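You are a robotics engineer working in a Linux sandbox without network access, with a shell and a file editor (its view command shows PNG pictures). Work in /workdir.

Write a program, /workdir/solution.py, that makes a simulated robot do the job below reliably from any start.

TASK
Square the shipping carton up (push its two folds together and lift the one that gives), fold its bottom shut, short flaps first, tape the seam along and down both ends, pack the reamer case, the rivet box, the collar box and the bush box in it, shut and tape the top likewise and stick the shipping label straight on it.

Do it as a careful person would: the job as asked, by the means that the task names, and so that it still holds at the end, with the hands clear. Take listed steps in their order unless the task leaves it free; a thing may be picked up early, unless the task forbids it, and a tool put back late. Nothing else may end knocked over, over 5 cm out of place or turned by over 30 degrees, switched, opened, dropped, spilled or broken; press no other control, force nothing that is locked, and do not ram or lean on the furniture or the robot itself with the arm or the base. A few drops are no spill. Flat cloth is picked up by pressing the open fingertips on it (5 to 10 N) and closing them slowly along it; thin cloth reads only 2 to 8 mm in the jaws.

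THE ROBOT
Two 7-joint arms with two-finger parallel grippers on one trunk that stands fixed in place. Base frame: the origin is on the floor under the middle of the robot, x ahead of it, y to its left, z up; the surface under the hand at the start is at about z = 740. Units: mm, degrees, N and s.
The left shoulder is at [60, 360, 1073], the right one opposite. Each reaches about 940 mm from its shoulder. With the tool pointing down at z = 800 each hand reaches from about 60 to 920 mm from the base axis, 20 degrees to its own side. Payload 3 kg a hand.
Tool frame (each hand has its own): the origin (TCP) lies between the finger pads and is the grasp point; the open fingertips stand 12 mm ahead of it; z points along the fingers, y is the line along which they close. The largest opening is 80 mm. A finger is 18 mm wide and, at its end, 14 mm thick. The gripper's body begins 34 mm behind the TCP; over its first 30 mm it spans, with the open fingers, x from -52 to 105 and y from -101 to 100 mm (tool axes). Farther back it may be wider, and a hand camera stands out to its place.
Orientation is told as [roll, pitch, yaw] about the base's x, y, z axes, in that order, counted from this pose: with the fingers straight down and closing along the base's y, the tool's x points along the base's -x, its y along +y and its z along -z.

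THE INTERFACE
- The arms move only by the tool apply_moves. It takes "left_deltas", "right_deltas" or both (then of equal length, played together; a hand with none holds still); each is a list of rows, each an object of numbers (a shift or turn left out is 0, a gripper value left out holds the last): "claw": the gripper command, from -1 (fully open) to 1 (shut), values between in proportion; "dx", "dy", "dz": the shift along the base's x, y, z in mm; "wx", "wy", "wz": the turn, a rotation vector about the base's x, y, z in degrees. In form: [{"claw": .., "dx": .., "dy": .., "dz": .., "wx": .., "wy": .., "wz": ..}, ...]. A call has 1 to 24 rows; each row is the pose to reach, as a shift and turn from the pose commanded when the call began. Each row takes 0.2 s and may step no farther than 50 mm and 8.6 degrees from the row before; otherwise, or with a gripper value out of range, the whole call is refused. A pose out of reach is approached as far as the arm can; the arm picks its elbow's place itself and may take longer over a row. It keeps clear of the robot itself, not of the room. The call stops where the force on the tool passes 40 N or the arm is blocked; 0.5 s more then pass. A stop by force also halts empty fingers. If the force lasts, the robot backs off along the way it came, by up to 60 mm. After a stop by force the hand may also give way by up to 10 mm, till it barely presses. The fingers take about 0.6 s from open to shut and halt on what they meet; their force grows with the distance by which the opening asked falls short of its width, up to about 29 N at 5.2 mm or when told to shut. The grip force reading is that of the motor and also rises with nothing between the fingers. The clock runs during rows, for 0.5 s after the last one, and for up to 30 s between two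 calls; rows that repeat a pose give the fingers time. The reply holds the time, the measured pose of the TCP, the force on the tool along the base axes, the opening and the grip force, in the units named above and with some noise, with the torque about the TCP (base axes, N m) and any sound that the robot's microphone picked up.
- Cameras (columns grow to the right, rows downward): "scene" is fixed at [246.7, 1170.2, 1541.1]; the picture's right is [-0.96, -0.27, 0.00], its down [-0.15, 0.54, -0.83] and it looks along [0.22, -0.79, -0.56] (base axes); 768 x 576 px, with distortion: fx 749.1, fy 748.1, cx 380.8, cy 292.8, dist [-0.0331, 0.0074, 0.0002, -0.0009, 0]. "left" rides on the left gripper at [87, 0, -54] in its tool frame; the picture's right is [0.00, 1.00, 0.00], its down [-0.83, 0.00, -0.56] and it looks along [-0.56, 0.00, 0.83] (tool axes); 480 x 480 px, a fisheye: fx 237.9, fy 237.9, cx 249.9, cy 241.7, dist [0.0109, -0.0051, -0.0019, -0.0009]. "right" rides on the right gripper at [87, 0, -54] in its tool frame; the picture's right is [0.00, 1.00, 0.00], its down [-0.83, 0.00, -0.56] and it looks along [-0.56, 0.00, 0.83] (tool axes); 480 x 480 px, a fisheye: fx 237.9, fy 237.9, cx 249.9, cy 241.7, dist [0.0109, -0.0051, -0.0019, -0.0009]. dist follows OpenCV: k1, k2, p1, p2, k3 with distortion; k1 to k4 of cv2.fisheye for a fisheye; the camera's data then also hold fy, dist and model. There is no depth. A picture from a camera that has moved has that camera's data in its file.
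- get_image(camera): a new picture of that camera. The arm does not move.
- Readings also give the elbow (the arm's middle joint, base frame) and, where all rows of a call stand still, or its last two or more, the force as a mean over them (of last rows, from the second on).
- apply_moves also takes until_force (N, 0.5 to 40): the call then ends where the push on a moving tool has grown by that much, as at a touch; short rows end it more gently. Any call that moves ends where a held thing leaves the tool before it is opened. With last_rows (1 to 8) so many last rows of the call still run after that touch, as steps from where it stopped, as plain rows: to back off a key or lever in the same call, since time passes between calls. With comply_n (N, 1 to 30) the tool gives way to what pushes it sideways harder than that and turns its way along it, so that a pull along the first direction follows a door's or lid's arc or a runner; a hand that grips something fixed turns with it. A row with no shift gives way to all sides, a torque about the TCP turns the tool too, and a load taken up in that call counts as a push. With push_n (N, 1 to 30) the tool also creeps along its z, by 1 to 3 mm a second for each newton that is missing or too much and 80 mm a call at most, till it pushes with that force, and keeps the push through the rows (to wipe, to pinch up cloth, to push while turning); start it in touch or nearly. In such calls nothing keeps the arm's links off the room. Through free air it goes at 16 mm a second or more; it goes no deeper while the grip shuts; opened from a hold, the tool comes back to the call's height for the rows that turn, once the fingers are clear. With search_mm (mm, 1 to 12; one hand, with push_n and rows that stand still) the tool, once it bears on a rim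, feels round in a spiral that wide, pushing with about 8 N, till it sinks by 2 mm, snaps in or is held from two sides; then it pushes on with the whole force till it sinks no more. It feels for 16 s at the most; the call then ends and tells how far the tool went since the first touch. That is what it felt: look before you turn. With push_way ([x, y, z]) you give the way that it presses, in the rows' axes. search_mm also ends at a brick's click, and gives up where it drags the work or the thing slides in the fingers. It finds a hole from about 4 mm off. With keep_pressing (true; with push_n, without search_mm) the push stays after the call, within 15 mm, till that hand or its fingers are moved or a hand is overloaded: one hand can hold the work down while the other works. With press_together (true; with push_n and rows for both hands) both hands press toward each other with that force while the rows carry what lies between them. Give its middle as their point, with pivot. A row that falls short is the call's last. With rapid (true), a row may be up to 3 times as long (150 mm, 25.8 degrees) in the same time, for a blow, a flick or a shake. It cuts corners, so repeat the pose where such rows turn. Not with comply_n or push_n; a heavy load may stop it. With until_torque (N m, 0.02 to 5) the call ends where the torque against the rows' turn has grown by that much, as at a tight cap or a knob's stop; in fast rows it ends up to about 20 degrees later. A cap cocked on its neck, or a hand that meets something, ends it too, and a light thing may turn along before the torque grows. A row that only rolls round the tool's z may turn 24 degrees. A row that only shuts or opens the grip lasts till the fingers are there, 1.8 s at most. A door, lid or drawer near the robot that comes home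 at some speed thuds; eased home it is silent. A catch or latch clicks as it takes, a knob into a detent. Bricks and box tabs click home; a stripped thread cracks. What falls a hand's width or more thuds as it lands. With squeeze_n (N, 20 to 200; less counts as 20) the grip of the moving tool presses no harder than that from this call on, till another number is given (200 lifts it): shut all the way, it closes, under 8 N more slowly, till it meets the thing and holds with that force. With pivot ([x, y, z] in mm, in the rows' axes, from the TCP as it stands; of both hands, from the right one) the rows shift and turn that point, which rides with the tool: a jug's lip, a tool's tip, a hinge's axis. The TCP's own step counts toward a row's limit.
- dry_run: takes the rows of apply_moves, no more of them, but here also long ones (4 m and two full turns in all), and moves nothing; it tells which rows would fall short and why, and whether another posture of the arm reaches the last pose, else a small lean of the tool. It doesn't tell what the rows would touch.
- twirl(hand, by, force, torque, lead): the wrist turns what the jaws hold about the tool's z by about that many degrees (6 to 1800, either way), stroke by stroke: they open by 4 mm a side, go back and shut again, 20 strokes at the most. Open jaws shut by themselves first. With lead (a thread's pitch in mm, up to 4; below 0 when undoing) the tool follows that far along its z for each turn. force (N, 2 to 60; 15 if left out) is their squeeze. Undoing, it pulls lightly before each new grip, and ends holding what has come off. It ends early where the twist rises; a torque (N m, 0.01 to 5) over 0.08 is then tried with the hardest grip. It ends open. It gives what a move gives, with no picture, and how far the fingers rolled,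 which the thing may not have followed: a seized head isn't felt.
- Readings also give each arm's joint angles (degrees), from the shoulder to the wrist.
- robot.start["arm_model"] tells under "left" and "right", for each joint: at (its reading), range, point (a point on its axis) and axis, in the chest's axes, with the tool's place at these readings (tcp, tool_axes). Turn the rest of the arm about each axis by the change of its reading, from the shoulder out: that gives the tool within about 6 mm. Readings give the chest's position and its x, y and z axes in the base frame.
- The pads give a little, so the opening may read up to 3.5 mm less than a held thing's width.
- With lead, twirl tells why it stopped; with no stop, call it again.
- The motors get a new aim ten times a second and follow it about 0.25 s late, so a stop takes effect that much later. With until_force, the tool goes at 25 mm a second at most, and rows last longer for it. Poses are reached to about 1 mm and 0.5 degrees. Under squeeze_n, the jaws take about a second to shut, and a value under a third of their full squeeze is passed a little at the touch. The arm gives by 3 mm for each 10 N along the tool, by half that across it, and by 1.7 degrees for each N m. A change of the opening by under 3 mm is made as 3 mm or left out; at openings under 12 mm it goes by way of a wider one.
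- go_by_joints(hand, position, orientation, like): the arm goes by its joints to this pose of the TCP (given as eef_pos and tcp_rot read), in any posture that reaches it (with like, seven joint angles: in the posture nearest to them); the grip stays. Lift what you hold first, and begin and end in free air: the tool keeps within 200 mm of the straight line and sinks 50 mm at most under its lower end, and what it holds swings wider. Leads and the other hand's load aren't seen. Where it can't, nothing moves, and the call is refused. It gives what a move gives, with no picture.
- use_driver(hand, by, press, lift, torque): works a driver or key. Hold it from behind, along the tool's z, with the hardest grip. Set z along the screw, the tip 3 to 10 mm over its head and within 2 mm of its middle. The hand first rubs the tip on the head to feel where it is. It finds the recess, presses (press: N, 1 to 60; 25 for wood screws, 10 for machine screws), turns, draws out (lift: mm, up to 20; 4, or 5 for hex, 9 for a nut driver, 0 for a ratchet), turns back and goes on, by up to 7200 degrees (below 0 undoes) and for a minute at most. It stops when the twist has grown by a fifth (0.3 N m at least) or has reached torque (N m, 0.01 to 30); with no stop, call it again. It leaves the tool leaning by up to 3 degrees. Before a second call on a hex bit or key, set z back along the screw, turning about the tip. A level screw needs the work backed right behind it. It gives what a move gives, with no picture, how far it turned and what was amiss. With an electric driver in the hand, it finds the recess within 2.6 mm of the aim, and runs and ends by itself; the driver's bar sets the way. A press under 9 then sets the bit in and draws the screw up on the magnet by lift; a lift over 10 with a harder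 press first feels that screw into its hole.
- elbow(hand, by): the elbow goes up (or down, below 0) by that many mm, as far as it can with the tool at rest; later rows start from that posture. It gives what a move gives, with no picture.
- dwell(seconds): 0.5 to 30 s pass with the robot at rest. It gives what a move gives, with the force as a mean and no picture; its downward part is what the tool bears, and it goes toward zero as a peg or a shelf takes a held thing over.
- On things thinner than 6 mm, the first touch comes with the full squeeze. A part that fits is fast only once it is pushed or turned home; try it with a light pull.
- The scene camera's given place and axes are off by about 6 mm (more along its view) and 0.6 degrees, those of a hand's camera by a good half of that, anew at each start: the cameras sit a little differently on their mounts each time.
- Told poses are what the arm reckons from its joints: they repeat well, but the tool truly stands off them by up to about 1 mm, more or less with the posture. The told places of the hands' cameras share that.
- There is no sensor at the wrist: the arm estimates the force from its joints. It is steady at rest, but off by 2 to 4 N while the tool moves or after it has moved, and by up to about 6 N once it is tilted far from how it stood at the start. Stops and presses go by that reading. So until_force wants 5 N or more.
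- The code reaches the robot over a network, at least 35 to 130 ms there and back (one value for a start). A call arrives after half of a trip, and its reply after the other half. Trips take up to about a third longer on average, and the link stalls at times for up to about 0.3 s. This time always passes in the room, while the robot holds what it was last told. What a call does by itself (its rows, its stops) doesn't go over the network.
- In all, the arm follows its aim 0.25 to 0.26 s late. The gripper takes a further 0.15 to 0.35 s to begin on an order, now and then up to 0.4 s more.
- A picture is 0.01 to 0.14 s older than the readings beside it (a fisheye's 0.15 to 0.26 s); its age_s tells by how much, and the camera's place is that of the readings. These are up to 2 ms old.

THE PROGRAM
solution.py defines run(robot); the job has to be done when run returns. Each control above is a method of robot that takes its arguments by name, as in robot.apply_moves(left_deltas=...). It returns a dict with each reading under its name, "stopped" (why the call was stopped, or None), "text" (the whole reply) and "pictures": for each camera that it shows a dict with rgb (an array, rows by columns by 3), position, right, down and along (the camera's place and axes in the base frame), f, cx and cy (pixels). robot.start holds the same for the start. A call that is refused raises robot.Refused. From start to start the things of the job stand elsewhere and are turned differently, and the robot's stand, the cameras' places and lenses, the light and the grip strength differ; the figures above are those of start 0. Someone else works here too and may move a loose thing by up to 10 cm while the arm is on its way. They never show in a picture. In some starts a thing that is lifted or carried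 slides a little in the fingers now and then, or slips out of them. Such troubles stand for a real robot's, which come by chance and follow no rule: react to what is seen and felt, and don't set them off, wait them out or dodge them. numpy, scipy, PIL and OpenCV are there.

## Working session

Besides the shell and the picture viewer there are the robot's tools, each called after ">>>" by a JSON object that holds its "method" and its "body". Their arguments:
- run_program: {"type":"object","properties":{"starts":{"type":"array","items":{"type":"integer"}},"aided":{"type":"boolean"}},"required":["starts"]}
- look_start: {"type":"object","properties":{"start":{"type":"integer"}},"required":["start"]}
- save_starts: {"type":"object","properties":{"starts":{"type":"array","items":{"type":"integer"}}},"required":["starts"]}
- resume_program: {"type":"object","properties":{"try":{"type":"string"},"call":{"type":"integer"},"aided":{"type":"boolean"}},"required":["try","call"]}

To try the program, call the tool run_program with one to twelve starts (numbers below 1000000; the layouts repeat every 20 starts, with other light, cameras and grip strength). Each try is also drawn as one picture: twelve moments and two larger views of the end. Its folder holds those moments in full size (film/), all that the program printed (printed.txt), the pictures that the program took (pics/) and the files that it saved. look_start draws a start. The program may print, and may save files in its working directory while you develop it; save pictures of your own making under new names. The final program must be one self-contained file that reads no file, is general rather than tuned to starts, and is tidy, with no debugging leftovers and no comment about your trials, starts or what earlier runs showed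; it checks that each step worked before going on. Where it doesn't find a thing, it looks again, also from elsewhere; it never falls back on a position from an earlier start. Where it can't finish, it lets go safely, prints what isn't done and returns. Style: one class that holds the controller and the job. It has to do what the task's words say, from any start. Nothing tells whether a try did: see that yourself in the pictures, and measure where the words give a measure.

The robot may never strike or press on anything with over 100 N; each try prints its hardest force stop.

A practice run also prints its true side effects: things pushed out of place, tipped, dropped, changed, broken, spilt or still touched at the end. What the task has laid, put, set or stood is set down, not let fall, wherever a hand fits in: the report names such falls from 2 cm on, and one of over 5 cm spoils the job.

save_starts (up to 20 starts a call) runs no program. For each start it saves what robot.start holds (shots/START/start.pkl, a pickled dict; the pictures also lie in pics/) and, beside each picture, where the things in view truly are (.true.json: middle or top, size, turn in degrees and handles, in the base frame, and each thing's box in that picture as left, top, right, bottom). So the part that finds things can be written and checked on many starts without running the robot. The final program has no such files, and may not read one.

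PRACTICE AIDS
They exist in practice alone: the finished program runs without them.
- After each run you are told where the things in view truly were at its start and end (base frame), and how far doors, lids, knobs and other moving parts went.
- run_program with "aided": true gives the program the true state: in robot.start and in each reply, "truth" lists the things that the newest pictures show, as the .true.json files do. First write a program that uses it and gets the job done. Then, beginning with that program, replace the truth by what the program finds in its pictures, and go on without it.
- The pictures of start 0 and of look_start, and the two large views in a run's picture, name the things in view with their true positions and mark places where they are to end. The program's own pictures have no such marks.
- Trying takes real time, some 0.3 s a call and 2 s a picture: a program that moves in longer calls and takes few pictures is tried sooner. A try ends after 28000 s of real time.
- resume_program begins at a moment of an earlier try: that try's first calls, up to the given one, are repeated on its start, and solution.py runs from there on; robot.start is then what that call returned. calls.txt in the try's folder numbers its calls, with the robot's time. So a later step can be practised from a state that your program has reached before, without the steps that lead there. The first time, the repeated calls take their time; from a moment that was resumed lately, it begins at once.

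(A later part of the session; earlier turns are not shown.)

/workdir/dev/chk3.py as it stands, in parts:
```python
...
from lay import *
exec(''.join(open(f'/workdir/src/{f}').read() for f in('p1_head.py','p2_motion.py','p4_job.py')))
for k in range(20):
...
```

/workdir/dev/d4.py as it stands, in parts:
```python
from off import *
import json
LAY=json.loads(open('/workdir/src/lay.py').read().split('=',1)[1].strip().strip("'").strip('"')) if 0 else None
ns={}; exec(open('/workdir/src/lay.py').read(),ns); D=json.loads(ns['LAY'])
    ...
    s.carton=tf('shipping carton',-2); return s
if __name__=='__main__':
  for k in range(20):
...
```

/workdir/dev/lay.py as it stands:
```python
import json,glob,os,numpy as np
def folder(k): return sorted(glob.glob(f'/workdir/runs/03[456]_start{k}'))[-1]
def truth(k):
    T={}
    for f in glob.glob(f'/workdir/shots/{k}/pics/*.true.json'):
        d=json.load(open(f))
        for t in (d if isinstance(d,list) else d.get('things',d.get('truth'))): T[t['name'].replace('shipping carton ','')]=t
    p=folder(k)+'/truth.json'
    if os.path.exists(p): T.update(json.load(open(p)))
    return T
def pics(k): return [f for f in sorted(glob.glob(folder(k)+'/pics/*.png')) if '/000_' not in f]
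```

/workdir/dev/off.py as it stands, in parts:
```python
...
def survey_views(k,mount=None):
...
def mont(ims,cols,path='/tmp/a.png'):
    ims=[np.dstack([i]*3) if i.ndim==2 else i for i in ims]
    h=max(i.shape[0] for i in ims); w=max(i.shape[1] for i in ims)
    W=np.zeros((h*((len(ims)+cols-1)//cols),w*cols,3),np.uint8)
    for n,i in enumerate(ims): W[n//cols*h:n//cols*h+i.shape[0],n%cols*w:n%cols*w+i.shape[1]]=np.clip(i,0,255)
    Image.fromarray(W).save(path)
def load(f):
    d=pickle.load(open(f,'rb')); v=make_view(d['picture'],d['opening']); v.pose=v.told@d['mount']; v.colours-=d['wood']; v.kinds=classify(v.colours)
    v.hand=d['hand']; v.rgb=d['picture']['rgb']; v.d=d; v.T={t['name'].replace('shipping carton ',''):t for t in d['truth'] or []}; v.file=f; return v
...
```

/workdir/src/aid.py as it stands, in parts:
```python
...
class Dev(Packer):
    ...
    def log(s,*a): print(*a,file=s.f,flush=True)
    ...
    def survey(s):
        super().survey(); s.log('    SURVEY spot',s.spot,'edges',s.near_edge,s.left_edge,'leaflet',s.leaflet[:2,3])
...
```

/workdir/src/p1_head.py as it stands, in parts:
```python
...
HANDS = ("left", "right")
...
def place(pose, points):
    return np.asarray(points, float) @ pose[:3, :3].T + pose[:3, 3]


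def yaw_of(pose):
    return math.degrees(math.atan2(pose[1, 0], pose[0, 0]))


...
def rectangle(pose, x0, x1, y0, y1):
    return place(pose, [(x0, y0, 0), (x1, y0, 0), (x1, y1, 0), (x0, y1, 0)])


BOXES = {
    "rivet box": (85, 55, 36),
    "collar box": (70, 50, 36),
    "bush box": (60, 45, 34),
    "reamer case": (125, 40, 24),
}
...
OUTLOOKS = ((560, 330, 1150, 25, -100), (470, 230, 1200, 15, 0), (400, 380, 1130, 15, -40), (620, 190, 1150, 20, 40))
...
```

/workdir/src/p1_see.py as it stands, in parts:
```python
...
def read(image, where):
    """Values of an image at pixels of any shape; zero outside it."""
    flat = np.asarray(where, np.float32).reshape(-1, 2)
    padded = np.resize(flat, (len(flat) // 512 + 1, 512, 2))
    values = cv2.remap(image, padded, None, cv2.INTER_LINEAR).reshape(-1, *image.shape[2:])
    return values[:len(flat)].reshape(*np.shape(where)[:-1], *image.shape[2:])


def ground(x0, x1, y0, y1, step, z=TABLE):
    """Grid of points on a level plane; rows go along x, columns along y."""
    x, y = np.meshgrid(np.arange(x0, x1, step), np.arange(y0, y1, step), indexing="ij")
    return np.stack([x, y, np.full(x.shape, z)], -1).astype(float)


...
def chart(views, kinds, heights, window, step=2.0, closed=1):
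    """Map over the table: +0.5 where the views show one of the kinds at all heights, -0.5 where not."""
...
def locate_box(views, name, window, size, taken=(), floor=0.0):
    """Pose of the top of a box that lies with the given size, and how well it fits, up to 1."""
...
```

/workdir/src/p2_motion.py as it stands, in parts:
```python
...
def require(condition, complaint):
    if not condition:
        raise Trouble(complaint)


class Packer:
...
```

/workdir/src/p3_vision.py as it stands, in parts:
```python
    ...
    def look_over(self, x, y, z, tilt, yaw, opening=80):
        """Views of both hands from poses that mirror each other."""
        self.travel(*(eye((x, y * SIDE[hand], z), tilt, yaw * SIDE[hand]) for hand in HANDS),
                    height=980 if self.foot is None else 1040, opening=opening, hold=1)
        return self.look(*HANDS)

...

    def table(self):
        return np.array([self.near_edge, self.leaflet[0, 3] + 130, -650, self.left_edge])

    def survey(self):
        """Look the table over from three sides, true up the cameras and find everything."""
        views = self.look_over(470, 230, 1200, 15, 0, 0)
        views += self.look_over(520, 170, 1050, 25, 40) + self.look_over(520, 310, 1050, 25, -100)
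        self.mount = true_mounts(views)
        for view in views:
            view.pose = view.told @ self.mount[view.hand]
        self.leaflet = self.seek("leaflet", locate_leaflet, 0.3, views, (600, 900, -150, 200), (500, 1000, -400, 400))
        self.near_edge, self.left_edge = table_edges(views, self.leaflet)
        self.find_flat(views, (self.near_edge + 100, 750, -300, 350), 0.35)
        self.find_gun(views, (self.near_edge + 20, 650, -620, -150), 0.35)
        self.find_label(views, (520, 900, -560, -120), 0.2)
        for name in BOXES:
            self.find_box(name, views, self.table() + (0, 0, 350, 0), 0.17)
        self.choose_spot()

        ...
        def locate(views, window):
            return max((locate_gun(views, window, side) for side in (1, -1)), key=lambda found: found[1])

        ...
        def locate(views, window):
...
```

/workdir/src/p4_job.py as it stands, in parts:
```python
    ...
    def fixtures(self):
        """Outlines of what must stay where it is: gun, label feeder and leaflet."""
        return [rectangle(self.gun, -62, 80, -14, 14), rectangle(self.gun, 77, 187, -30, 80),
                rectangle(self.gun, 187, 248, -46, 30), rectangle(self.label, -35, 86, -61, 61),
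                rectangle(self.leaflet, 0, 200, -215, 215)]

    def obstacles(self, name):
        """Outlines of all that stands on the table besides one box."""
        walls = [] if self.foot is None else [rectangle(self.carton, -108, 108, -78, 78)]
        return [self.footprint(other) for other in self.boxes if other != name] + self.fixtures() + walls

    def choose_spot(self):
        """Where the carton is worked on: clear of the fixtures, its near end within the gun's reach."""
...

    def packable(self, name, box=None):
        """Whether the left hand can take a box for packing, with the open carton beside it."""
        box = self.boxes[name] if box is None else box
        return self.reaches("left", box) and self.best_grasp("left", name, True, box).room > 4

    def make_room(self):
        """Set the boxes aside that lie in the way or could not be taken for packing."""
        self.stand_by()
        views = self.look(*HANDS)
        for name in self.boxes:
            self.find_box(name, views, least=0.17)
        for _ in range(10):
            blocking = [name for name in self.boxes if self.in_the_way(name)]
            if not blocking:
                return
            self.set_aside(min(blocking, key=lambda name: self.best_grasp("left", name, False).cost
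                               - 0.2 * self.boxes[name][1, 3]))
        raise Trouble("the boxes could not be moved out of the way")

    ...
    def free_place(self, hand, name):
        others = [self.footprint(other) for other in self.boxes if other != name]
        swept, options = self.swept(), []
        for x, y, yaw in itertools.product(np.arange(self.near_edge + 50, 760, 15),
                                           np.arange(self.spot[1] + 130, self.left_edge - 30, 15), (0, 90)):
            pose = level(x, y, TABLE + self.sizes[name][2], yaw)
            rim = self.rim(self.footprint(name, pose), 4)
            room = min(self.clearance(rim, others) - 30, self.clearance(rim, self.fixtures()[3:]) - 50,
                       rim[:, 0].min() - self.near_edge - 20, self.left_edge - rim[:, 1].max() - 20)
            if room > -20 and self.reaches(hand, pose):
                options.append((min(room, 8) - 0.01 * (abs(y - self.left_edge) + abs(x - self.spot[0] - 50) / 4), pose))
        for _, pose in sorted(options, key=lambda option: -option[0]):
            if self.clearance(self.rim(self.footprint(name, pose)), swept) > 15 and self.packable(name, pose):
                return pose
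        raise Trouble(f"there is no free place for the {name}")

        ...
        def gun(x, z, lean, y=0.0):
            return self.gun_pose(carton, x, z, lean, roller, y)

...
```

```bash
cd /workdir/dev; cat > d5.py <<'E'
from off import *
M=pickle.load(open('mounts.pkl','rb'))
class R:
    start={h+k:v for h in HANDS for k,v in (('_eef_pos',[400,0,1000]),('_tcp_rot',[0,0,0]))}
def one(k):
    V=survey_views(k)[:6]; s=Packer(R); it=iter([V[:2],V[2:4],V[4:]]); s.look_over=lambda *a:next(it); fits=[]
    o=s.seek
    def seek(name,locate,*a):
        def l(*b):
            r=locate(*b); fits.append(round(float(r[1]),2)); return r
        return o(name,l,*a)
    s.seek=seek; t=time.time(); s.survey(); print(k,fits,round(time.time()-t),s.gun[2,2],flush=True)
    return {n:getattr(s,n) for n in ('boxes','gun','label','carton','spot','near_edge','left_edge','leaflet')}
if __name__=='__main__':
    from multiprocessing import Pool
    with Pool(2) as p: pickle.dump(p.map(one,range(20),1),open('scenes.pkl','wb'))
E
OMP_NUM_THREADS=1 python3 d5.py; python3 - <<'E'
s=open('d4.py').read(); i=s.index('import json'); j=s.index("if __name__")
s=s[:i]+'''D=pickle.load(open('scenes.pkl','rb'))
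class R:
    start={h+k:v for h in HANDS for k,v in (('_eef_pos',[400,0,1000]),('_tcp_rot',[0,0,0]))}
def setup(k):
    import copy; s=Packer(R); s.__dict__.update(copy.deepcopy(D[k])); s.choose_spot(); return s
'''+s[j:]; open('d4.py','w').write(s)
E
python3 d4.py
```

```text
0 [0.66, 0.63, 0.71, 0.51, 0.5, 0.6, 0.51, 0.41] 11 0.9999999999999999
1 [0.69, 0.71, 0.7, 0.58, 0.5, 0.55, 0.33, 0.47] 11 1.0
2 [0.68, 0.66, 0.61, 0.41, 0.54, 0.52, 0.55, 0.48] 8 0.9999999999999999
3 [0.68, 0.69, 0.66, 0.6, 0.62, 0.43, 0.55, 0.48] 10 1.0
4 [0.74, 0.67, 0.52, 0.57, 0.49, 0.54, 0.5, 0.47] 9 0.9999999999999999
5 [0.53, 0.58, 0.56, 0.39, 0.56, 0.57, 0.48, 0.41] 9 0.9999999999999999
6 [0.59, 0.65, 0.56, 0.39, 0.55, 0.63, 0.5, 0.47] 9 0.9999999999999999
7 [0.74, 0.45, 0.51, 0.29, 0.58, 0.48, 0.56, 0.47] 9 1.0
8 [0.68, 0.69, 0.66, 0.54, 0.48, 0.56, 0.49, 0.43] 11 0.9999999999999999
9 [0.59, 0.63, 0.61, 0.37, 0.59, 0.57, 0.48, 0.47] 10 0.9999999999999999
10 [0.69, 0.67, 0.66, 0.39, 0.55, 0.58, 0.5, 0.33] 10 1.0
11 [0.54, 0.55, 0.52, 0.35, 0.54, 0.57, 0.46, 0.43] 10 1.0
12 [0.73, 0.61, 0.53, 0.35, 0.56, 0.57, 0.22, 0.41] 10 1.0
13 [0.74, 0.69, 0.69, 0.55, 0.59, 0.53, 0.45, 0.45] 11 1.0
14 [0.71, 0.59, 0.66, 0.53, 0.6, 0.55, 0.38, 0.48] 10 0.9999999999999999
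15 [0.69, 0.67, 0.64, 0.53, 0.59, 0.57, 0.54, 0.43] 11 0.9999999999999999
16 [0.58, 0.67, 0.58, 0.47, 0.56, 0.56, 0.47, 0.39] 9 1.0
17 [0.71, 0.62, 0.58, 0.46, 0.56, 0.59, 0.56, 0.42] 10 0.9999999999999999
18 [0.75, 0.74, 0.64, 0.45, 0.59, 0.42, 0.56, 0.46] 10 0.9999999999999999
19 [0.7, 0.7, 0.66, 0.43, 0.51, 0.49, 0.36, 0.45] 10 1.0000000000000002
0 [560. 145.] 612.0 ['col l room 53', 'rea l room 66'] | pack room [80, 43, 41, 43] 1.2s
1 [490. 161.] 616.0 ['rea l room 71', 'riv r room 125'] | pack room [8, 12, 76, 131] 1.4s
2 [560.  10.] 464.0 ['col l room 19', 'riv l room 115'] | pack room [11, 52, 17, 65] 1.3s
3 [525.  46.] 516.0 ['col* r room 81', 'bus* l room 63', 'rea l room 24'] | pack room [34, 73, 20, 95] 2.0s
4 [540.  48.] 464.0 ['bus* l room 60', 'riv l room 38', 'col l room 76'] | pack room [74, 18, 18, 6] 1.6s
5 [560.   0.] 416.0 ['col l room 92', 'rea l room 68', 'riv l room 208'] | pack room [11, 30, 92, 104] 1.6s
6 [560.   0.] 464.0 ['col l room 24', 'bus l room 38', 'rea l room 28'] | pack room [4, 18, 18, 95] 1.9s
7 [560.   0.] 412.0 ['riv l room 133', 'rea l room 39'] | pack room [25, 85, 9, 98] 1.2s
8 [515. 109.] 564.0 ['bus l room 36', 'rea l room 64', 'riv l room 207'] | pack room [76, 18, 20, 95] 2.1s
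9 [560.   0.] 468.0 ['rea l room 72'] | pack room [13, 15, 8, 98] 0.7s
10 [555.  41.] 568.0 ['col l room 58'] | pack room [37, 35, 61, 74] 0.7s
11 [560.   0.] 464.0 ['bus l room 40'] | pack room [108, 17, 87, 44] 0.6s
12 [560.   0.] 412.0 ['riv l room 46', 'col l room 69', 'bus* r room -77'] | pack room [49, 20, 35, 49] 1.4s
13 [505.  52.] 516.0 ['riv* r room 93', 'bus l room 66', 'rea l room 59'] | pack room [34, 42, 20, 56] 2.1s
14 [475.  69.] 468.0 ['bus* l room 34', 'rea* l room 64', 'col l room 185', 'riv l room 11'] | pack room [81, 18, 18, 95] 2.4s
15 [525.  41.] 516.0 ['riv l room 134', 'bus l room 29', 'rea l room 39'] | pack room [20, 66, 24, 20] 2.1s
16 [560.   0.] 464.0 ['rea l room 15'] | pack room [36, 14, 97, 41] 0.7s
17 [475.  69.] 416.0 ['col* l room 91', 'bus l room 33', 'rea l room 13', 'riv l room 246'] | pack room [42, 18, 18, 90] 2.3s
18 [530.  32.] 464.0 ['bus* l room 27', 'riv l room 76', 'rea l room 10'] | pack room [86, 21, 20, 95] 2.0s
19 [520.  41.] 512.0 ['rea l room 63'] | pack room [20, 78, 91, 74] 0.8s
```

```bash
cd /workdir/dev; cat > d6.py <<'E'
from d4 import *
s=setup(12); print({n:(F[:2,3],yaw_of(F)) for n,F in s.boxes.items()},s.leaflet[:2,3],s.label[:2,3],s.carton[:2,3]); 
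T=lay.truth(12); print(T.get('bush box'))
V=survey_views(12)[:6]; mont([v.rgb for v in V],3)
E
python3 d6.py
```

```text
{'rivet box': (array([497.72, 194.8 ]), -6.640000000000001), 'collar box': (array([673.84,  73.68]), -39.040000000000006), 'bush box': (array([932.32, 177.52]), -82.24), 'reamer case': (array([460.72, 304.48]), 17.44)} [797.04 -78.82] [ 739.68 -415.  ] [ 588.37 -152.96]
{'name': 'bush box', 'centre': [352.0, -13.0, 757.0], 'size': [60.0, 45.0, 34.0], 'yaw': 5.0, 'tilt': 0, 'foot_top_z': [740.0, 774.0], 'box': [105, -17, 158, 9]}
```

View /tmp/a.png

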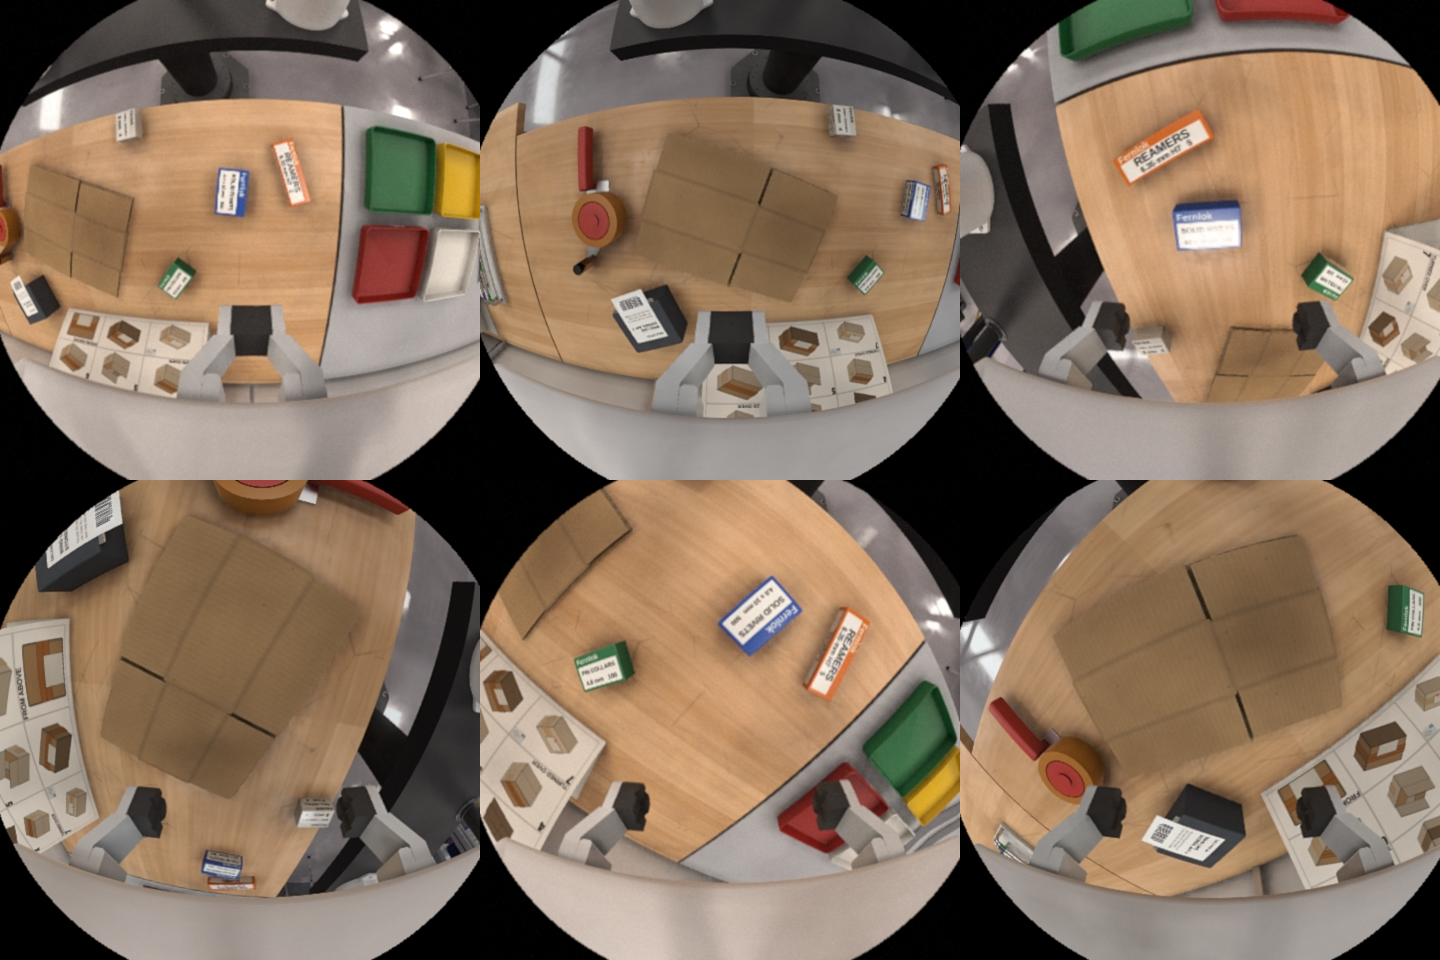

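```bash
cd /workdir/dev; cat > d6.py <<'E'
from d4 import *
M=pickle.load(open('mounts.pkl','rb'))
s=setup(12); print(s.near_edge,s.left_edge)
V=survey_views(12,M[12])[:6]; tk=s.obstacles('bush box')
for w in ((s.near_edge,900,-300,412),(s.near_edge,800,-300,412),(300,420,-80,60)):
    for vs in (V,V[:2],V[:1],V[1:2],V[2:4],V[4:]):
        p,f=locate_box(vs,'bush box',w,BOXES['bush box'],tk); print(w,p[:2,3],round(yaw_of(p)),round(f,2))
w=(250,1000,-300,420); g=ground(*w,2)[...,:2]
mont([255*(chart(V,k,(1,34),w,3,5)(g)+.5) for k in (['pale'],['thing'])],2)
E
python3 d6.py
```

```text
316.0 412.0
(np.float64(316.0), 900, -300, 412) [349.12 -16.  ] 6 0.22
(np.float64(316.0), 900, -300, 412) [349.2 -15.2] 5 0.3
(np.float64(316.0), 900, -300, 412) [347.2  -17.64] 7 0.33
(np.float64(316.0), 900, -300, 412) [349.68 -13.52] 4 0.31
(np.float64(316.0), 900, -300, 412) [318.   -51.68] 78 0.24
(np.float64(316.0), 900, -300, 412) [813.32 203.48] -50 0.16
(np.float64(316.0), 800, -300, 412) [349.12 -16.  ] 6 0.22
(np.float64(316.0), 800, -300, 412) [349.2 -15.2] 5 0.3
(np.float64(316.0), 800, -300, 412) [347.2  -17.64] 7 0.33
(np.float64(316.0), 800, -300, 412) [349.68 -13.52] 4 0.31
(np.float64(316.0), 800, -300, 412) [318.   -51.68] 78 0.24
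(np.float64(316.0), 800, -300, 412) [396.  -13.2] 52 0.12
(300, 420, -80, 60) [348.8  -15.88] 5 0.28
(300, 420, -80, 60) [348.48 -15.32] 5 0.39
(300, 420, -80, 60) [347.2 -17. ] 6 0.42
(300, 420, -80, 60) [349.2 -14.2] 5 0.41
(300, 420, -80, 60) [306.68 -74.2 ] 59 0.29
(300, 420, -80, 60) [393.   -16.52] 55 0.15
```

View /tmp/a.png

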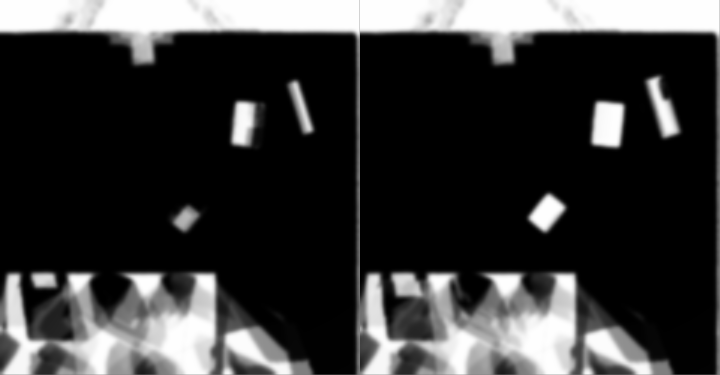

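```bash
cd /workdir/src; cat > /workdir/dev/ed.py <<'E'
import os
os.chdir('/workdir/src')
def sub(f,a,b):
    s=open(f).read(); assert s.count(a)==1,(f,a,s.count(a)); open(f,'w').write(s.replace(a,b))
def cut(f,a,b,new):
    s=open(f).read(); i=s.index(a); j=s.index(b,i) if b else len(s); open(f,'w').write(s[:i]+new+s[j:])
H,S,M,V,P,A='p1_head.py','p1_see.py','p2_motion.py','p3_vision.py','p4_job.py','aid.py'
E
cd /workdir/dev; python3 - <<'E'
from ed import *
sub(P,'''                rectangle(self.leaflet, 0, 200, -215, 215)]''','''                place(self.leaflet, [(0, -215, 0), (300, -400, 0), (300, 400, 0), (0, 215, 0)])]''')
sub(P,'gun, label feeder and leaflet."""','gun, label feeder, and the leaflet with what it hides."""')
sub(P,'self.fixtures()[3:]) - 50','self.fixtures()) - 35')
cut(V,'    def seek(','    def table','''    def seek(self, name, locate, good, views, window, wide=None):
        """What locate finds in the views; unless it fits well, search the table from other places too."""
        best = locate(views, window)
        for outlook in OUTLOOKS:
            if best[1] < good:
                other = locate(self.look_over(*outlook), self.table() if wide is None else wide)
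                best = max(best, other, key=lambda found: found[1])
        require(best[1] > 0.7 * good, f"the {name} cannot be found")
        return best[0]

''')
sub(V,'self.table() + (0, 0, 350, 0), 0.17)','self.table() + (0, -100, 350, 0), 0.28)')
sub(V,'(520, 900, -560, -120), 0.2)','(520, 900, -560, -120), 0.26)')
s=open(V).read().replace('least','good'); open(V,'w').write(s)
sub(P,'least=0.17','good=0.25')
E
sed -i 's/s.look_over=lambda \*a:next(it)/s.look_over=lambda *a:next(it,V[:2])/' d5.py; OMP_NUM_THREADS=1 python3 d5.py | sed -n '12,14p'; python3 d4.py; cd ../src; ./mk
```

```text
10 [0.69, 0.67, 0.66, 0.39, 0.55, 0.58, 0.5, 0.33] 10 1.0
12 [0.73, 0.61, 0.53, 0.35, 0.56, 0.57, 0.22, 0.3, 0.41] 10 1.0
13 [0.74, 0.69, 0.69, 0.55, 0.59, 0.53, 0.45, 0.45] 10 1.0
0 [560. 145.] 612.0 ['col l room 53', 'rea l room 66'] | pack room [80, 43, 41, 43] 1.4s
1 [490. 161.] 616.0 ['rea l room 71', 'riv r room 125'] | pack room [8, 12, 76, 131] 1.7s
2 [560.  10.] 464.0 ['col l room 19', 'riv l room 115'] | pack room [11, 52, 17, 65] 1.4s
3 [525.  46.] 516.0 ['col* r room 81', 'bus* l room 63', 'rea l room 24'] | pack room [34, 73, 20, 95] 2.9s
4 [540.  48.] 464.0 ['bus* l room 60', 'riv l room 38', 'col l room 76'] | pack room [74, 18, 18, 6] 2.1s
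5 [560.   0.] 416.0 ['col l room 92', 'rea l room 68', 'riv l room 208'] | pack room [11, 30, 92, 104] 2.1s
6 [560.   0.] 464.0 ['col l room 24', 'bus l room 38', 'rea l room 28'] | pack room [4, 18, 18, 95] 2.5s
7 [560.   0.] 412.0 ['riv l room 133', 'rea l room 39'] | pack room [25, 85, 9, 98] 1.4s
8 [515. 109.] 564.0 ['bus l room 36', 'rea l room 64', 'riv l room 207'] | pack room [76, 18, 20, 95] 2.6s
9 [560.   0.] 468.0 ['rea l room 72'] | pack room [13, 15, 8, 98] 0.9s
10 [555.  41.] 568.0 ['col l room 58'] | pack room [37, 35, 61, 74] 1.0s
11 [560.   0.] 464.0 ['bus l room 40'] | pack room [108, 17, 87, 44] 0.8s
12 [560.   0.] 412.0 ['riv l room 46', 'col l room 69'] | pack room [69, 20, 5, 64] 1.4s
13 [505.  52.] 516.0 ['riv* r room 93', 'bus l room 66', 'rea l room 59'] | pack room [34, 42, 20, 56] 2.4s
14 [475.  69.] 468.0 ['bus* l room 34', 'rea* l room 64', 'col l room 185', 'riv l room 11'] | pack room [11, 18, 18, 85] 2.3s
15 [525.  41.] 516.0 ['riv l room 134', 'bus l room 29', 'rea l room 39'] | pack room [20, 66, 24, 20] 2.1s
16 [560.   0.] 464.0 ['rea l room 15'] | pack room [36, 14, 97, 41] 0.7s
17 [475.  69.] 416.0 ['col* l room 91', 'bus l room 33', 'rea l room 13', 'riv l room 246'] | pack room [42, 18, 18, 90] 2.1s
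18 [530.  32.] 464.0 ['bus* l room 27', 'riv l room 76', 'rea l room 10'] | pack room [86, 21, 20, 95] 2.0s
19 [520.  41.] 512.0 ['rea l room 63'] | pack room [20, 78, 91, 74] 0.7s
```

```bash
cd /workdir/dev; python3 - <<'E'
from ed import *
sub(P,'def packable(self, name, box=None):','def packable(self, name, box=None, room=4):')
sub(P,'True, box).room > 4','True, box).room > room')
sub(P,'self.packable(name, pose):','self.packable(name, pose, 12):')
E
python3 d4.py | cut -c1-150 | grep -E "no free|^(5|6|7|12|14|17) "; cd ../src; ./mk; cat > /workdir/sm <<'E'
#!/bin/bash
# short summary of runs: steps, mishaps, carton sightings
for d in /workdir/runs/${1}*; do echo "== $(basename $d) $(grep -oE ' t=[0-9]+' $d/log.txt | tail -1) $(cat $d/printed.txt | tr '\n' '|' | cut -c1-${3:-400})"; grep -E "${2:-MISHAP|NOT FOUND|Traceback|Error}" $d/log.txt | sed 's/M\[[^]]*\]//g; s/Q\[[^]]*\]//g; s/  */ /g; s/\[ /[/g' | cut -c1-${4:-200}; done
E
chmod +x /workdir/sm
```

```text
5 [560.   0.] 416.0 ['col l room 92', 'rea l room 68', 'riv l room 208'] | pack room [20, 30, 92, 22] 1.6s
6 [560.   0.] 464.0 ['col l room 24', 'bus l room 38', 'rea l room 28'] | pack room [4, 18, 18, 95] 2.0s
7 [560.   0.] 412.0 ['riv l room 133', 'rea l room 39'] | pack room [25, 85, 9, 98] 1.1s
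12 [560.   0.] 412.0 ['riv l room 46', 'col l room 69'] | pack room [69, 20, 5, 64] 1.1s
14 [475.  69.] 468.0 ['bus* l room 34', 'rea* l room 64', 'col l room 185', 'riv l room 11'] | pack room [39, 18, 18, 95] 2.4s
17 [475.  69.] 416.0 ['col* l room 91', 'bus l room 33', 'rea l room 13', 'riv l room 246'] | pack room [42, 18, 18, 90] 2.0s
```

>>> {"method": "run_program", "body": {"starts": [37,23], "aided": true}}

```text
start 37: the program ran to its end; ended at 435 s after 209 calls; force stops 0; side effects: none; picture: runs/048_start37/film.png
truly, at the start (base frame, mm): shipping carton middle [488.0, -132.0, 742.0], turned -110.0 degrees; reamer case middle [564.0, 84.0, 752.0], turned -72.0 degrees; shipping carton inside top [446.0, -117.0, 818.0], turned -110.0 degrees; rivet box middle [341.0, 49.0, 758.0], turned 167.0 degrees; collar box middle [389.0, 264.0, 758.0], turned -48.0 degrees; bush box middle [541.0, 223.0, 757.0], turned 17.0 degrees; shipping label middle [672.0, -452.0, 815.0], turned -80.0 degrees; leaflet middle [739.0, -42.0, 873.0], turned -92.0 degrees; shipping carton back top flap middle [522.0, -303.0, 751.0], turned to 0.0 degrees (shut 90.0, open 0.0); shipping carton back wall middle [438.0, -273.0, 751.0], turned to 178.0 degrees (shut 90.0, open 0.0); shipping carton back bottom flap middle [355.0, -243.0, 751.0], turned to 0.0 degrees (shut 90.0, open 0.0); red tape gun middle [392.0, -500.0, 769.0], turned 7.0 degrees; shipping carton front top flap middle [572.0, -162.0, 742.0], turned to 0.0 degrees (shut 90.0, open 0.0); shipping carton left top flap middle [579.0, -132.0, 748.0], turned to 0.0 degrees (shut 90.0, open 0.0); shipping carton left wall middle [499.0, -103.0, 748.0], turned to 2.0 degrees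 (shut 90.0, open 0.0); shipping carton front bottom flap middle [405.0, -102.0, 742.0], turned to 0.0 degrees (shut 90.0, open 0.0)
truly, at the end (base frame, mm): shipping carton middle [474.0, 159.0, 866.0], turned -177.0 degrees; reamer case middle [679.0, 365.0, 752.0], turned 0.0 degrees; shipping carton inside top [479.0, 82.0, 911.0], turned -177.0 degrees; rivet box middle [317.0, 308.0, 758.0], turned 90.0 degrees; collar box middle [528.0, 365.0, 758.0], turned 0.0 degrees; bush box middle [421.0, 364.0, 757.0], turned 0.0 degrees; shipping label middle [672.0, -452.0, 815.0], turned -80.0 degrees; shipping carton front bottom flap middle [476.0, 129.0, 941.0], turned to 51.1 degrees (shut 90.0, open 0.0); red tape gun middle [557.0, -149.0, 767.0], turned -78.0 degrees; shipping carton back bottom flap middle [478.0, 35.0, 942.0], turned to 49.8 degrees (shut 90.0, open 0.0); shipping carton back wall middle [480.0, 5.0, 866.0], turned to 91.3 degrees (shut 90.0, open 0.0); red tray middle [547.0, 550.0, 757.0], turned -90.0 degrees; shipping carton left bottom flap middle [546.0, 87.0, 915.0], turned to 87.9 degrees (shut 90.0, open 0.0); shipping carton right bottom flap middle [409.0, 78.0, 915.0], turned to 87.9 degrees (shut 90.0, open 0.0); green tray middle [342.0, 553.0, 757.0], turned -90.0 degrees; shipping carton front top flap middle [474.0, 158.0, 778.0], turned to 1.3 degrees (shut 90.0, open 0.0)
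truly, parts that move: shipping carton back top flap turns from 90 (shut) to 0 (open) degrees: 0 at the start, -1.7 to 8.9 on the way, 0 at the end; shipping carton back wall turns from 90 (shut) to 0 (open) degrees: 178 at the start, 45.2 to 178 on the way, 91.3 at the end; shipping carton back bottom flap turns from 90 (shut) to 0 (open) degrees: 0 at the start, -90.1 to 89.8 on the way, 49.8 at the end; shipping carton front top flap turns from 90 (shut) to 0 (open) degrees: 0 at the start, -0.6 to 2.6 on the way, 1.3 at the end; shipping carton left top flap turns from 90 (shut) to 0 (open) degrees: 0 at the start, 0 to 0.3 on the way, 0.2 at the end; shipping carton left wall turns from 90 (shut) to 0 (open) degrees: 2 at the start, 2 to 134.8 on the way, 88.7 at the end; shipping carton front bottom flap turns from 90 (shut) to 0 (open) degrees: 0 at the start, -91 to 90 on the way, 51.1 at the end; shipping carton left bottom flap turns from 90 (shut) to 0 (open) degrees: 0 at the start, 0 to 101.5 on the way, 87.9 at the end
Trouble: stopped in row 12 (right hand): the held thing left the tool
Trouble: the tape gun cannot be found
Trouble: the tape gun cannot be found
Trouble: the tape gun cannot be found
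Not done: tape the bottom; turn the carton over; pack the bush box; pack the collar box; pack the reamer case; pack the rivet box; shut the top; tape the top; stick the label on

start 23: the program ran to its end; ended at 36 s after 21 calls; force stops 0; side effects: none; picture: runs/048_start23/film.png
truly, at the start (base frame, mm): shipping carton middle [402.0, 20.0, 742.0], turned -90.0 degrees; reamer case middle [592.0, 120.0, 752.0], turned 67.0 degrees; shipping carton inside top [357.0, 20.0, 818.0], turned -90.0 degrees; rivet box middle [389.0, 286.0, 758.0], turned -100.0 degrees; collar box middle [243.0, 345.0, 758.0], turned -82.0 degrees; bush box middle [592.0, 274.0, 757.0], turned 96.0 degrees; shipping label middle [627.0, -335.0, 815.0], turned -90.0 degrees; shipping carton back top flap middle [491.0, -130.0, 751.0], turned to 0.0 degrees (shut 90.0, open 0.0); shipping carton back wall middle [402.0, -130.0, 751.0], turned to 178.0 degrees (shut 90.0, open 0.0); shipping carton front top flap middle [491.0, 20.0, 742.0], turned to 0.0 degrees (shut 90.0, open 0.0); shipping carton left top flap middle [487.0, 50.0, 748.0], turned to 0.0 degrees (shut 90.0, open 0.0); shipping carton back bottom flap middle [313.0, -130.0, 751.0], turned to 0.0 degrees (shut 90.0, open 0.0); shipping carton left wall middle [402.0, 50.0, 748.0], turned to 2.0 degrees (shut 90.0, open 0.0); label feeder middle [653.0, -335.0, 777.0], turned -90.0 degrees; leaflet middle [781.0, 15.0, 873.0], turned -90.0 degrees; shipping carton front bottom flap middle [313.0, 20.0, 742.0], turned to 0.0 degrees (shut 90.0, open 0.0)
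truly, at the end (base frame, mm): shipping carton middle [402.0, 20.0, 742.0], turned -90.0 degrees; reamer case middle [592.0, 120.0, 752.0], turned 67.0 degrees; shipping carton inside top [357.0, 20.0, 818.0], turned -90.0 degrees; rivet box middle [389.0, 286.0, 758.0], turned -100.0 degrees; collar box middle [243.0, 345.0, 758.0], turned -82.0 degrees; bush box middle [592.0, 274.0, 757.0], turned 96.0 degrees; shipping label middle [627.0, -335.0, 815.0], turned -90.0 degrees; shipping carton left bottom flap middle [317.0, 50.0, 748.0], turned to 0.0 degrees (shut 90.0, open 0.0); shipping carton left wall middle [402.0, 50.0, 748.0], turned to 2.0 degrees (shut 90.0, open 0.0); shipping carton front bottom flap middle [313.0, 20.0, 742.0], turned to 0.0 degrees (shut 90.0, open 0.0); green tray middle [342.0, 653.0, 757.0], turned -90.0 degrees; red tray middle [547.0, 650.0, 757.0], turned -90.0 degrees; shipping carton left top flap middle [487.0, 50.0, 748.0], turned to 0.0 degrees (shut 90.0, open 0.0); shipping carton front top flap middle [491.0, 20.0, 742.0], turned to 0.0 degrees (shut 90.0, open 0.0); yellow tray middle [342.0, 858.0, 757.0], turned -90.0 degrees
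truly, parts that move: shipping carton back top flap turns from 90 (shut) to 0 (open) degrees: 0 at the start, 0 to 0 on the way, 0 at the end; shipping carton back wall turns from 90 (shut) to 0 (open) degrees: 178 at the start, 178 to 178 on the way, 178 at the end; shipping carton front top flap turns from 90 (shut) to 0 (open) degrees: 0 at the start, 0 to 0 on the way, 0 at the end; shipping carton left top flap turns from 90 (shut) to 0 (open) degrees: 0 at the start, 0 to 0 on the way, 0 at the end; shipping carton back bottom flap turns from 90 (shut) to 0 (open) degrees: 0 at the start, 0 to 0 on the way, 0 at the end; shipping carton left wall turns from 90 (shut) to 0 (open) degrees: 2 at the start, 2 to 2 on the way, 2 at the end; shipping carton front bottom flap turns from 90 (shut) to 0 (open) degrees: 0 at the start, 0 to 0 on the way, 0 at the end; shipping carton left bottom flap turns from 90 (shut) to 0 (open) degrees: 0 at the start, 0 to 0 on the way, 0 at the end
Trouble: a pose is out of reach
Not done: square the carton up; fold the bottom shut; tape the bottom; turn the carton over; pack the bush box; pack the collar box; pack the reamer case; pack the rivet box; shut the top; tape the top; stick the label on
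```

```bash
cd /workdir; ./lg 048_start23 200 | tail -22; ./lg 048_start37 250 | grep -E "STEP|SEEN|CARTON|MISHAP|NOT|take_gun|feel_r|let_go" | tail -52
```

```text
 SEEN shipping carton [403.2 22.1 740. ] -90.4 fit [0.72] err [1.2 2.1] -0.4 tilt 0
 SEEN red tape gun [318.9 -441.3 769. ] 1.9 fit [0.68] err [1.9 0.7] 1.9 tilt 0
 SEEN shipping label [628.8 -333.5 815. ] 0.0 fit [0.42] err [1.8 1.5] 0.0 tilt 0
 SEEN rivet box [388.2 288.5 776. ] 80.0 fit [0.61] err [-0.8 2.5] 0.0 tilt 0
 SEEN collar box [239.3 348. 776. ] -81.8 fit [0.41] err [-3.7 3. ] 0.2 tilt 0
 SEEN bush box [594. 277. 774.] -84.3 fit [0.57] err [2. 3.] -0.3 tilt 0
 SEEN reamer case [592. 122. 764.] 66.6 fit [0.5] err [0. 2.] -0.4 tilt 0
 SURVEY spot [525. 46.5] edges 212.0 520.0 leaflet [689. 18.4]
STEP square #9
#10 t=22.0 stand_by L [480 387 1060] [0 0 0] F[0 0 0] o80 R [480 -294 1060] [0 0 0] F[0 1 1] o80 
 SEEN rivet box [388.2 287.7 776. ] 79.4 fit [0.72] err [-0.8 1.7] -0.6 tilt 0
 SEEN collar box [240.5 346.5 776. ] -82.6 fit [0.51] err [-2.5 1.5] -0.6 tilt 0
 SEEN bush box [592.8 274. 774. ] -84.6 fit [0.64] err [0.8 0. ] -0.6 tilt 0
 SEEN reamer case [590. 121.5 764. ] 66.6 fit [0.69] err [-2. 1.5] -0.4 tilt 0
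#13 t=25.3 hand_for L [430 640 1120] [0 0 0] F[-1 2 -1] o80 
#14 t=30.7 hover R [256 306 872] [0 0 91] F[1 0 1] o66 right hand out of reach, approached as far as the arm can: row 17 (row 17: the arm would meet the other arm; short by 45.0 mm and 6.0 degrees)
MISHAP a pose is out of reach
#15 PIC scene carton [402.0, 20.0, 742.0] yaw -90.0 tilt 0 fbf=0.0 ftf=0.0 lbf=0.0 ltf=0.0 lw=2.0
#18 t=32.8 let_go L [430 640 1120] [0 0 0] F[0 1 1] o70 R [256 306 872] [0 0 91] F[1 0 1] o69 
#19 t=34.5 let_go L [430 640 1119] [0 0 0] F[0 0 1] o70 R [256 306 922] [0 0 91] F[1 0 1] o69 
#20 t=35.5 stand_by L [430 640 1119] [0 0 0] F[1 1 1] o70 R [255 306 960] [0 0 91] F[0 0 0] o69 right hand out of reach, approached as far as the arm can: row 2 (row 2: the arm would meet the other ar
#21 PIC scene carton [402.0, 20.0, 742.0] yaw -90.0 tilt 0 fbf=0.0 ftf=0.0 lbf=0.0 ltf=0.0 lw=2.0
 SEEN red tape gun [302.6 -526.7 769. ] 9.4 fit [0.57]
 SEEN shipping label [672.5 -450.9 815. ] 10.4 fit [0.42] err [0.5 1.1] 0.4 tilt 0
 SEEN rivet box [341.6 50. 776. ] -14.0 fit [0.56] err [0.6 1. ] -1.0 tilt 0
 SEEN collar box [388.3 265.5 776. ] -48.2 fit [0.62] err [-0.7 1.5] -0.2 tilt 0
 SEEN bush box [540.8 224.5 774. ] 17.6 fit [0.58] err [-0.2 1.5] 0.6 tilt 0
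 SEEN reamer case [565.1 85.8 764. ] -72.4 fit [0.46] err [1.1 1.8] -0.4 tilt 0
STEP square #9
 SEEN rivet box [342.8 49.7 776. ] -13.7 fit [0.72] err [1.8 0.7] -0.7 tilt 0
 SEEN collar box [389.1 265.2 776. ] -47.6 fit [0.77] err [0.1 1.2] 0.4 tilt 0
 SEEN bush box [542.8 223.7 774. ] 18.4 fit [0.61] err [1.8 0.7] 1.4 tilt 0
 SEEN reamer case [565.6 85.5 764. ] -73.4 fit [0.56] err [1.6 1.5] -1.4 tilt 0
 SEEN collar box [389.6 265.2 776. ] -48.4 fit [0.95] err [0.6 1.2] -0.4 tilt 0
 SEEN collar box [529.5 366. 776. ] 0.0 fit [0.96] err [1.5 1. ] 0.0 tilt 0
 SEEN bush box [542. 224. 774.] 17.0 fit [0.77] err [1. 1.] -0.0 tilt 0
 SEEN bush box [423.8 365.1 774. ] 0.0 fit [0.74] err [2.8 1.1] 0.0 tilt 0
 SEEN reamer case [565.2 85. 764. ] -72.4 fit [0.9] err [1.2 1. ] -0.4 tilt 0
 SEEN reamer case [680. 365.8 764. ] 0.0 fit [0.92] err [1. 0.8] 0.0 tilt 0
 SEEN rivet box [342.5 49.7 776. ] -13.0 fit [0.95] err [1.5 0.7] -0.0 tilt 0
 SEEN rivet box [316.9 307.3 776. ] -90.0 fit [0.96] err [-0.1 -0.7] 0.0 tilt 0
 SEEN shipping carton [487.8 -130.3 740. ] -109.5 fit [0.67] err [-0.2 1.7] 0.5 tilt 0
 SEEN shipping carton [476.2 65.7 740. ] -89.7 fit [0.6] err [-1.8 -0.3] 0.3 tilt 0
 CARTON [476.6 51.8] yaw -89.2 moved 2 flaps [-2 -2 0 0] shear 0 fit 0.42; err [-0.4 0.3] Bb=0 Bt=0 lbf=0 ltf=0 lw=91 rbf=-0 rtf=0
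STEP stand_up #85
 CARTON [468.2 70.9] yaw -90.4 moved 7 flaps [2 2 0 2] shear -1 fit 0.44; err [-1.3 0.9] Bb=0 fbf=0 lbf=0 ltf=0 lw=90 rbf=-0 rtf=0
STEP swing_round #96
 CARTON [476. 70.] yaw 0.1 moved 1 flaps [-2 2 6 4] shear 1 fit 0.42; err [0. 1.5] Bb=-0 fbf=0 lbf=0 ltf=0 lw=90 rbf=-0 rtf=0
STEP spread #107
 CARTON [475.7 69.9] yaw 0.6 moved 0 flaps [-50 -50 0 0] shear 2 fit 0.44; err [-0.3 -0.1] Bb=-50 fbf=-50 lbf=0 ltf=0 lw=90 rbf=-0 rtf=0
STEP fold #114
 CARTON [475.1 72. ] yaw 0.9 moved 2 flaps [50 50 88 88] shear 4 fit 0.45; err [-0.9 0.5] Bb=50 fbf=51 lbf=88 ltf=0 lw=89 rbf=88 rtf=0
STEP tape #131
 SEEN red tape gun [299.3 -527.4 769. ] 7.8 fit [0.72] err [-2.7 1.6] 0.8 tilt 0
#135 t=297.7 take_gun R [352 -520 814] [0 0 8] F[0 0 2] o56 
#136 t=300.4 take_gun R [352 -520 769] [0 0 8] F[1 -1 2] o56 
#137 t=302.6 take_gun R [352 -520 769] [0 0 8] F[2 -1 2] o22 
#138 t=305.2 take_gun R [351 -520 999] [0 1 8] F[2 0 -5] o22 
#139 t=308.3 feel_roller R [449 -212 1036] [51 61 -22] F[-1 -1 0] o0 stopped in row 12 (right hand): the held thing left the tool; the commanded pose is now the measured one heard: thud
MISHAP stopped in row 12 (right hand): the held thing left the tool
#143 t=310.6 let_go L [479 409 1060] [0 0 -50] F[1 1 -1] o70 R [449 -212 1036] [51 61 -21] F[-1 -1 1] o70 
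#144 t=311.5 let_go L [479 409 1060] [0 0 -50] F[1 1 -1] o70 R [449 -212 1036] [51 61 -21] F[-1 -1 1] o70 
 NOT FOUND tape gun [0.11, 0.24, 0.27, 0.22, 0.28]
MISHAP the tape gun cannot be found
#164 t=352.6 let_go L [674 236 1077] [0 14 40] F[0 2 0] o70 R [674 -236 1077] [0 14 -40] F[0 0 -1] o70 
#165 t=353.4 let_go L [674 236 1077] [0 14 40] F[0 2 0] o70 R [674 -236 1077] [0 14 -40] F[0 0 -1] o70 
 NOT FOUND tape gun [0.11, 0.17, 0.27, 0.22, 0.28]
MISHAP the tape gun cannot be found
#185 t=391.2 let_go L [674 236 1077] [0 14 40] F[1 2 0] o70 R [674 -236 1077] [0 14 -40] F[0 0 0] o70 
#186 t=392.1 let_go L [674 236 1077] [0 14 40] F[1 2 0] o70 R [674 -236 1077] [0 14 -40] F[0 0 0] o70 
 NOT FOUND tape gun [0.11, 0.24, 0.27, 0.22, 0.28]
MISHAP the tape gun cannot be found
#206 t=430.6 let_go L [674 235 1077] [0 14 40] F[0 2 -2] o70 R [674 -236 1076] [0 14 -40] F[0 1 -1] o70 
#207 t=431.4 let_go L [674 235 1077] [0 14 40] F[0 2 -2] o70 R [674 -236 1076] [0 14 -40] F[0 1 -1] o70 
```

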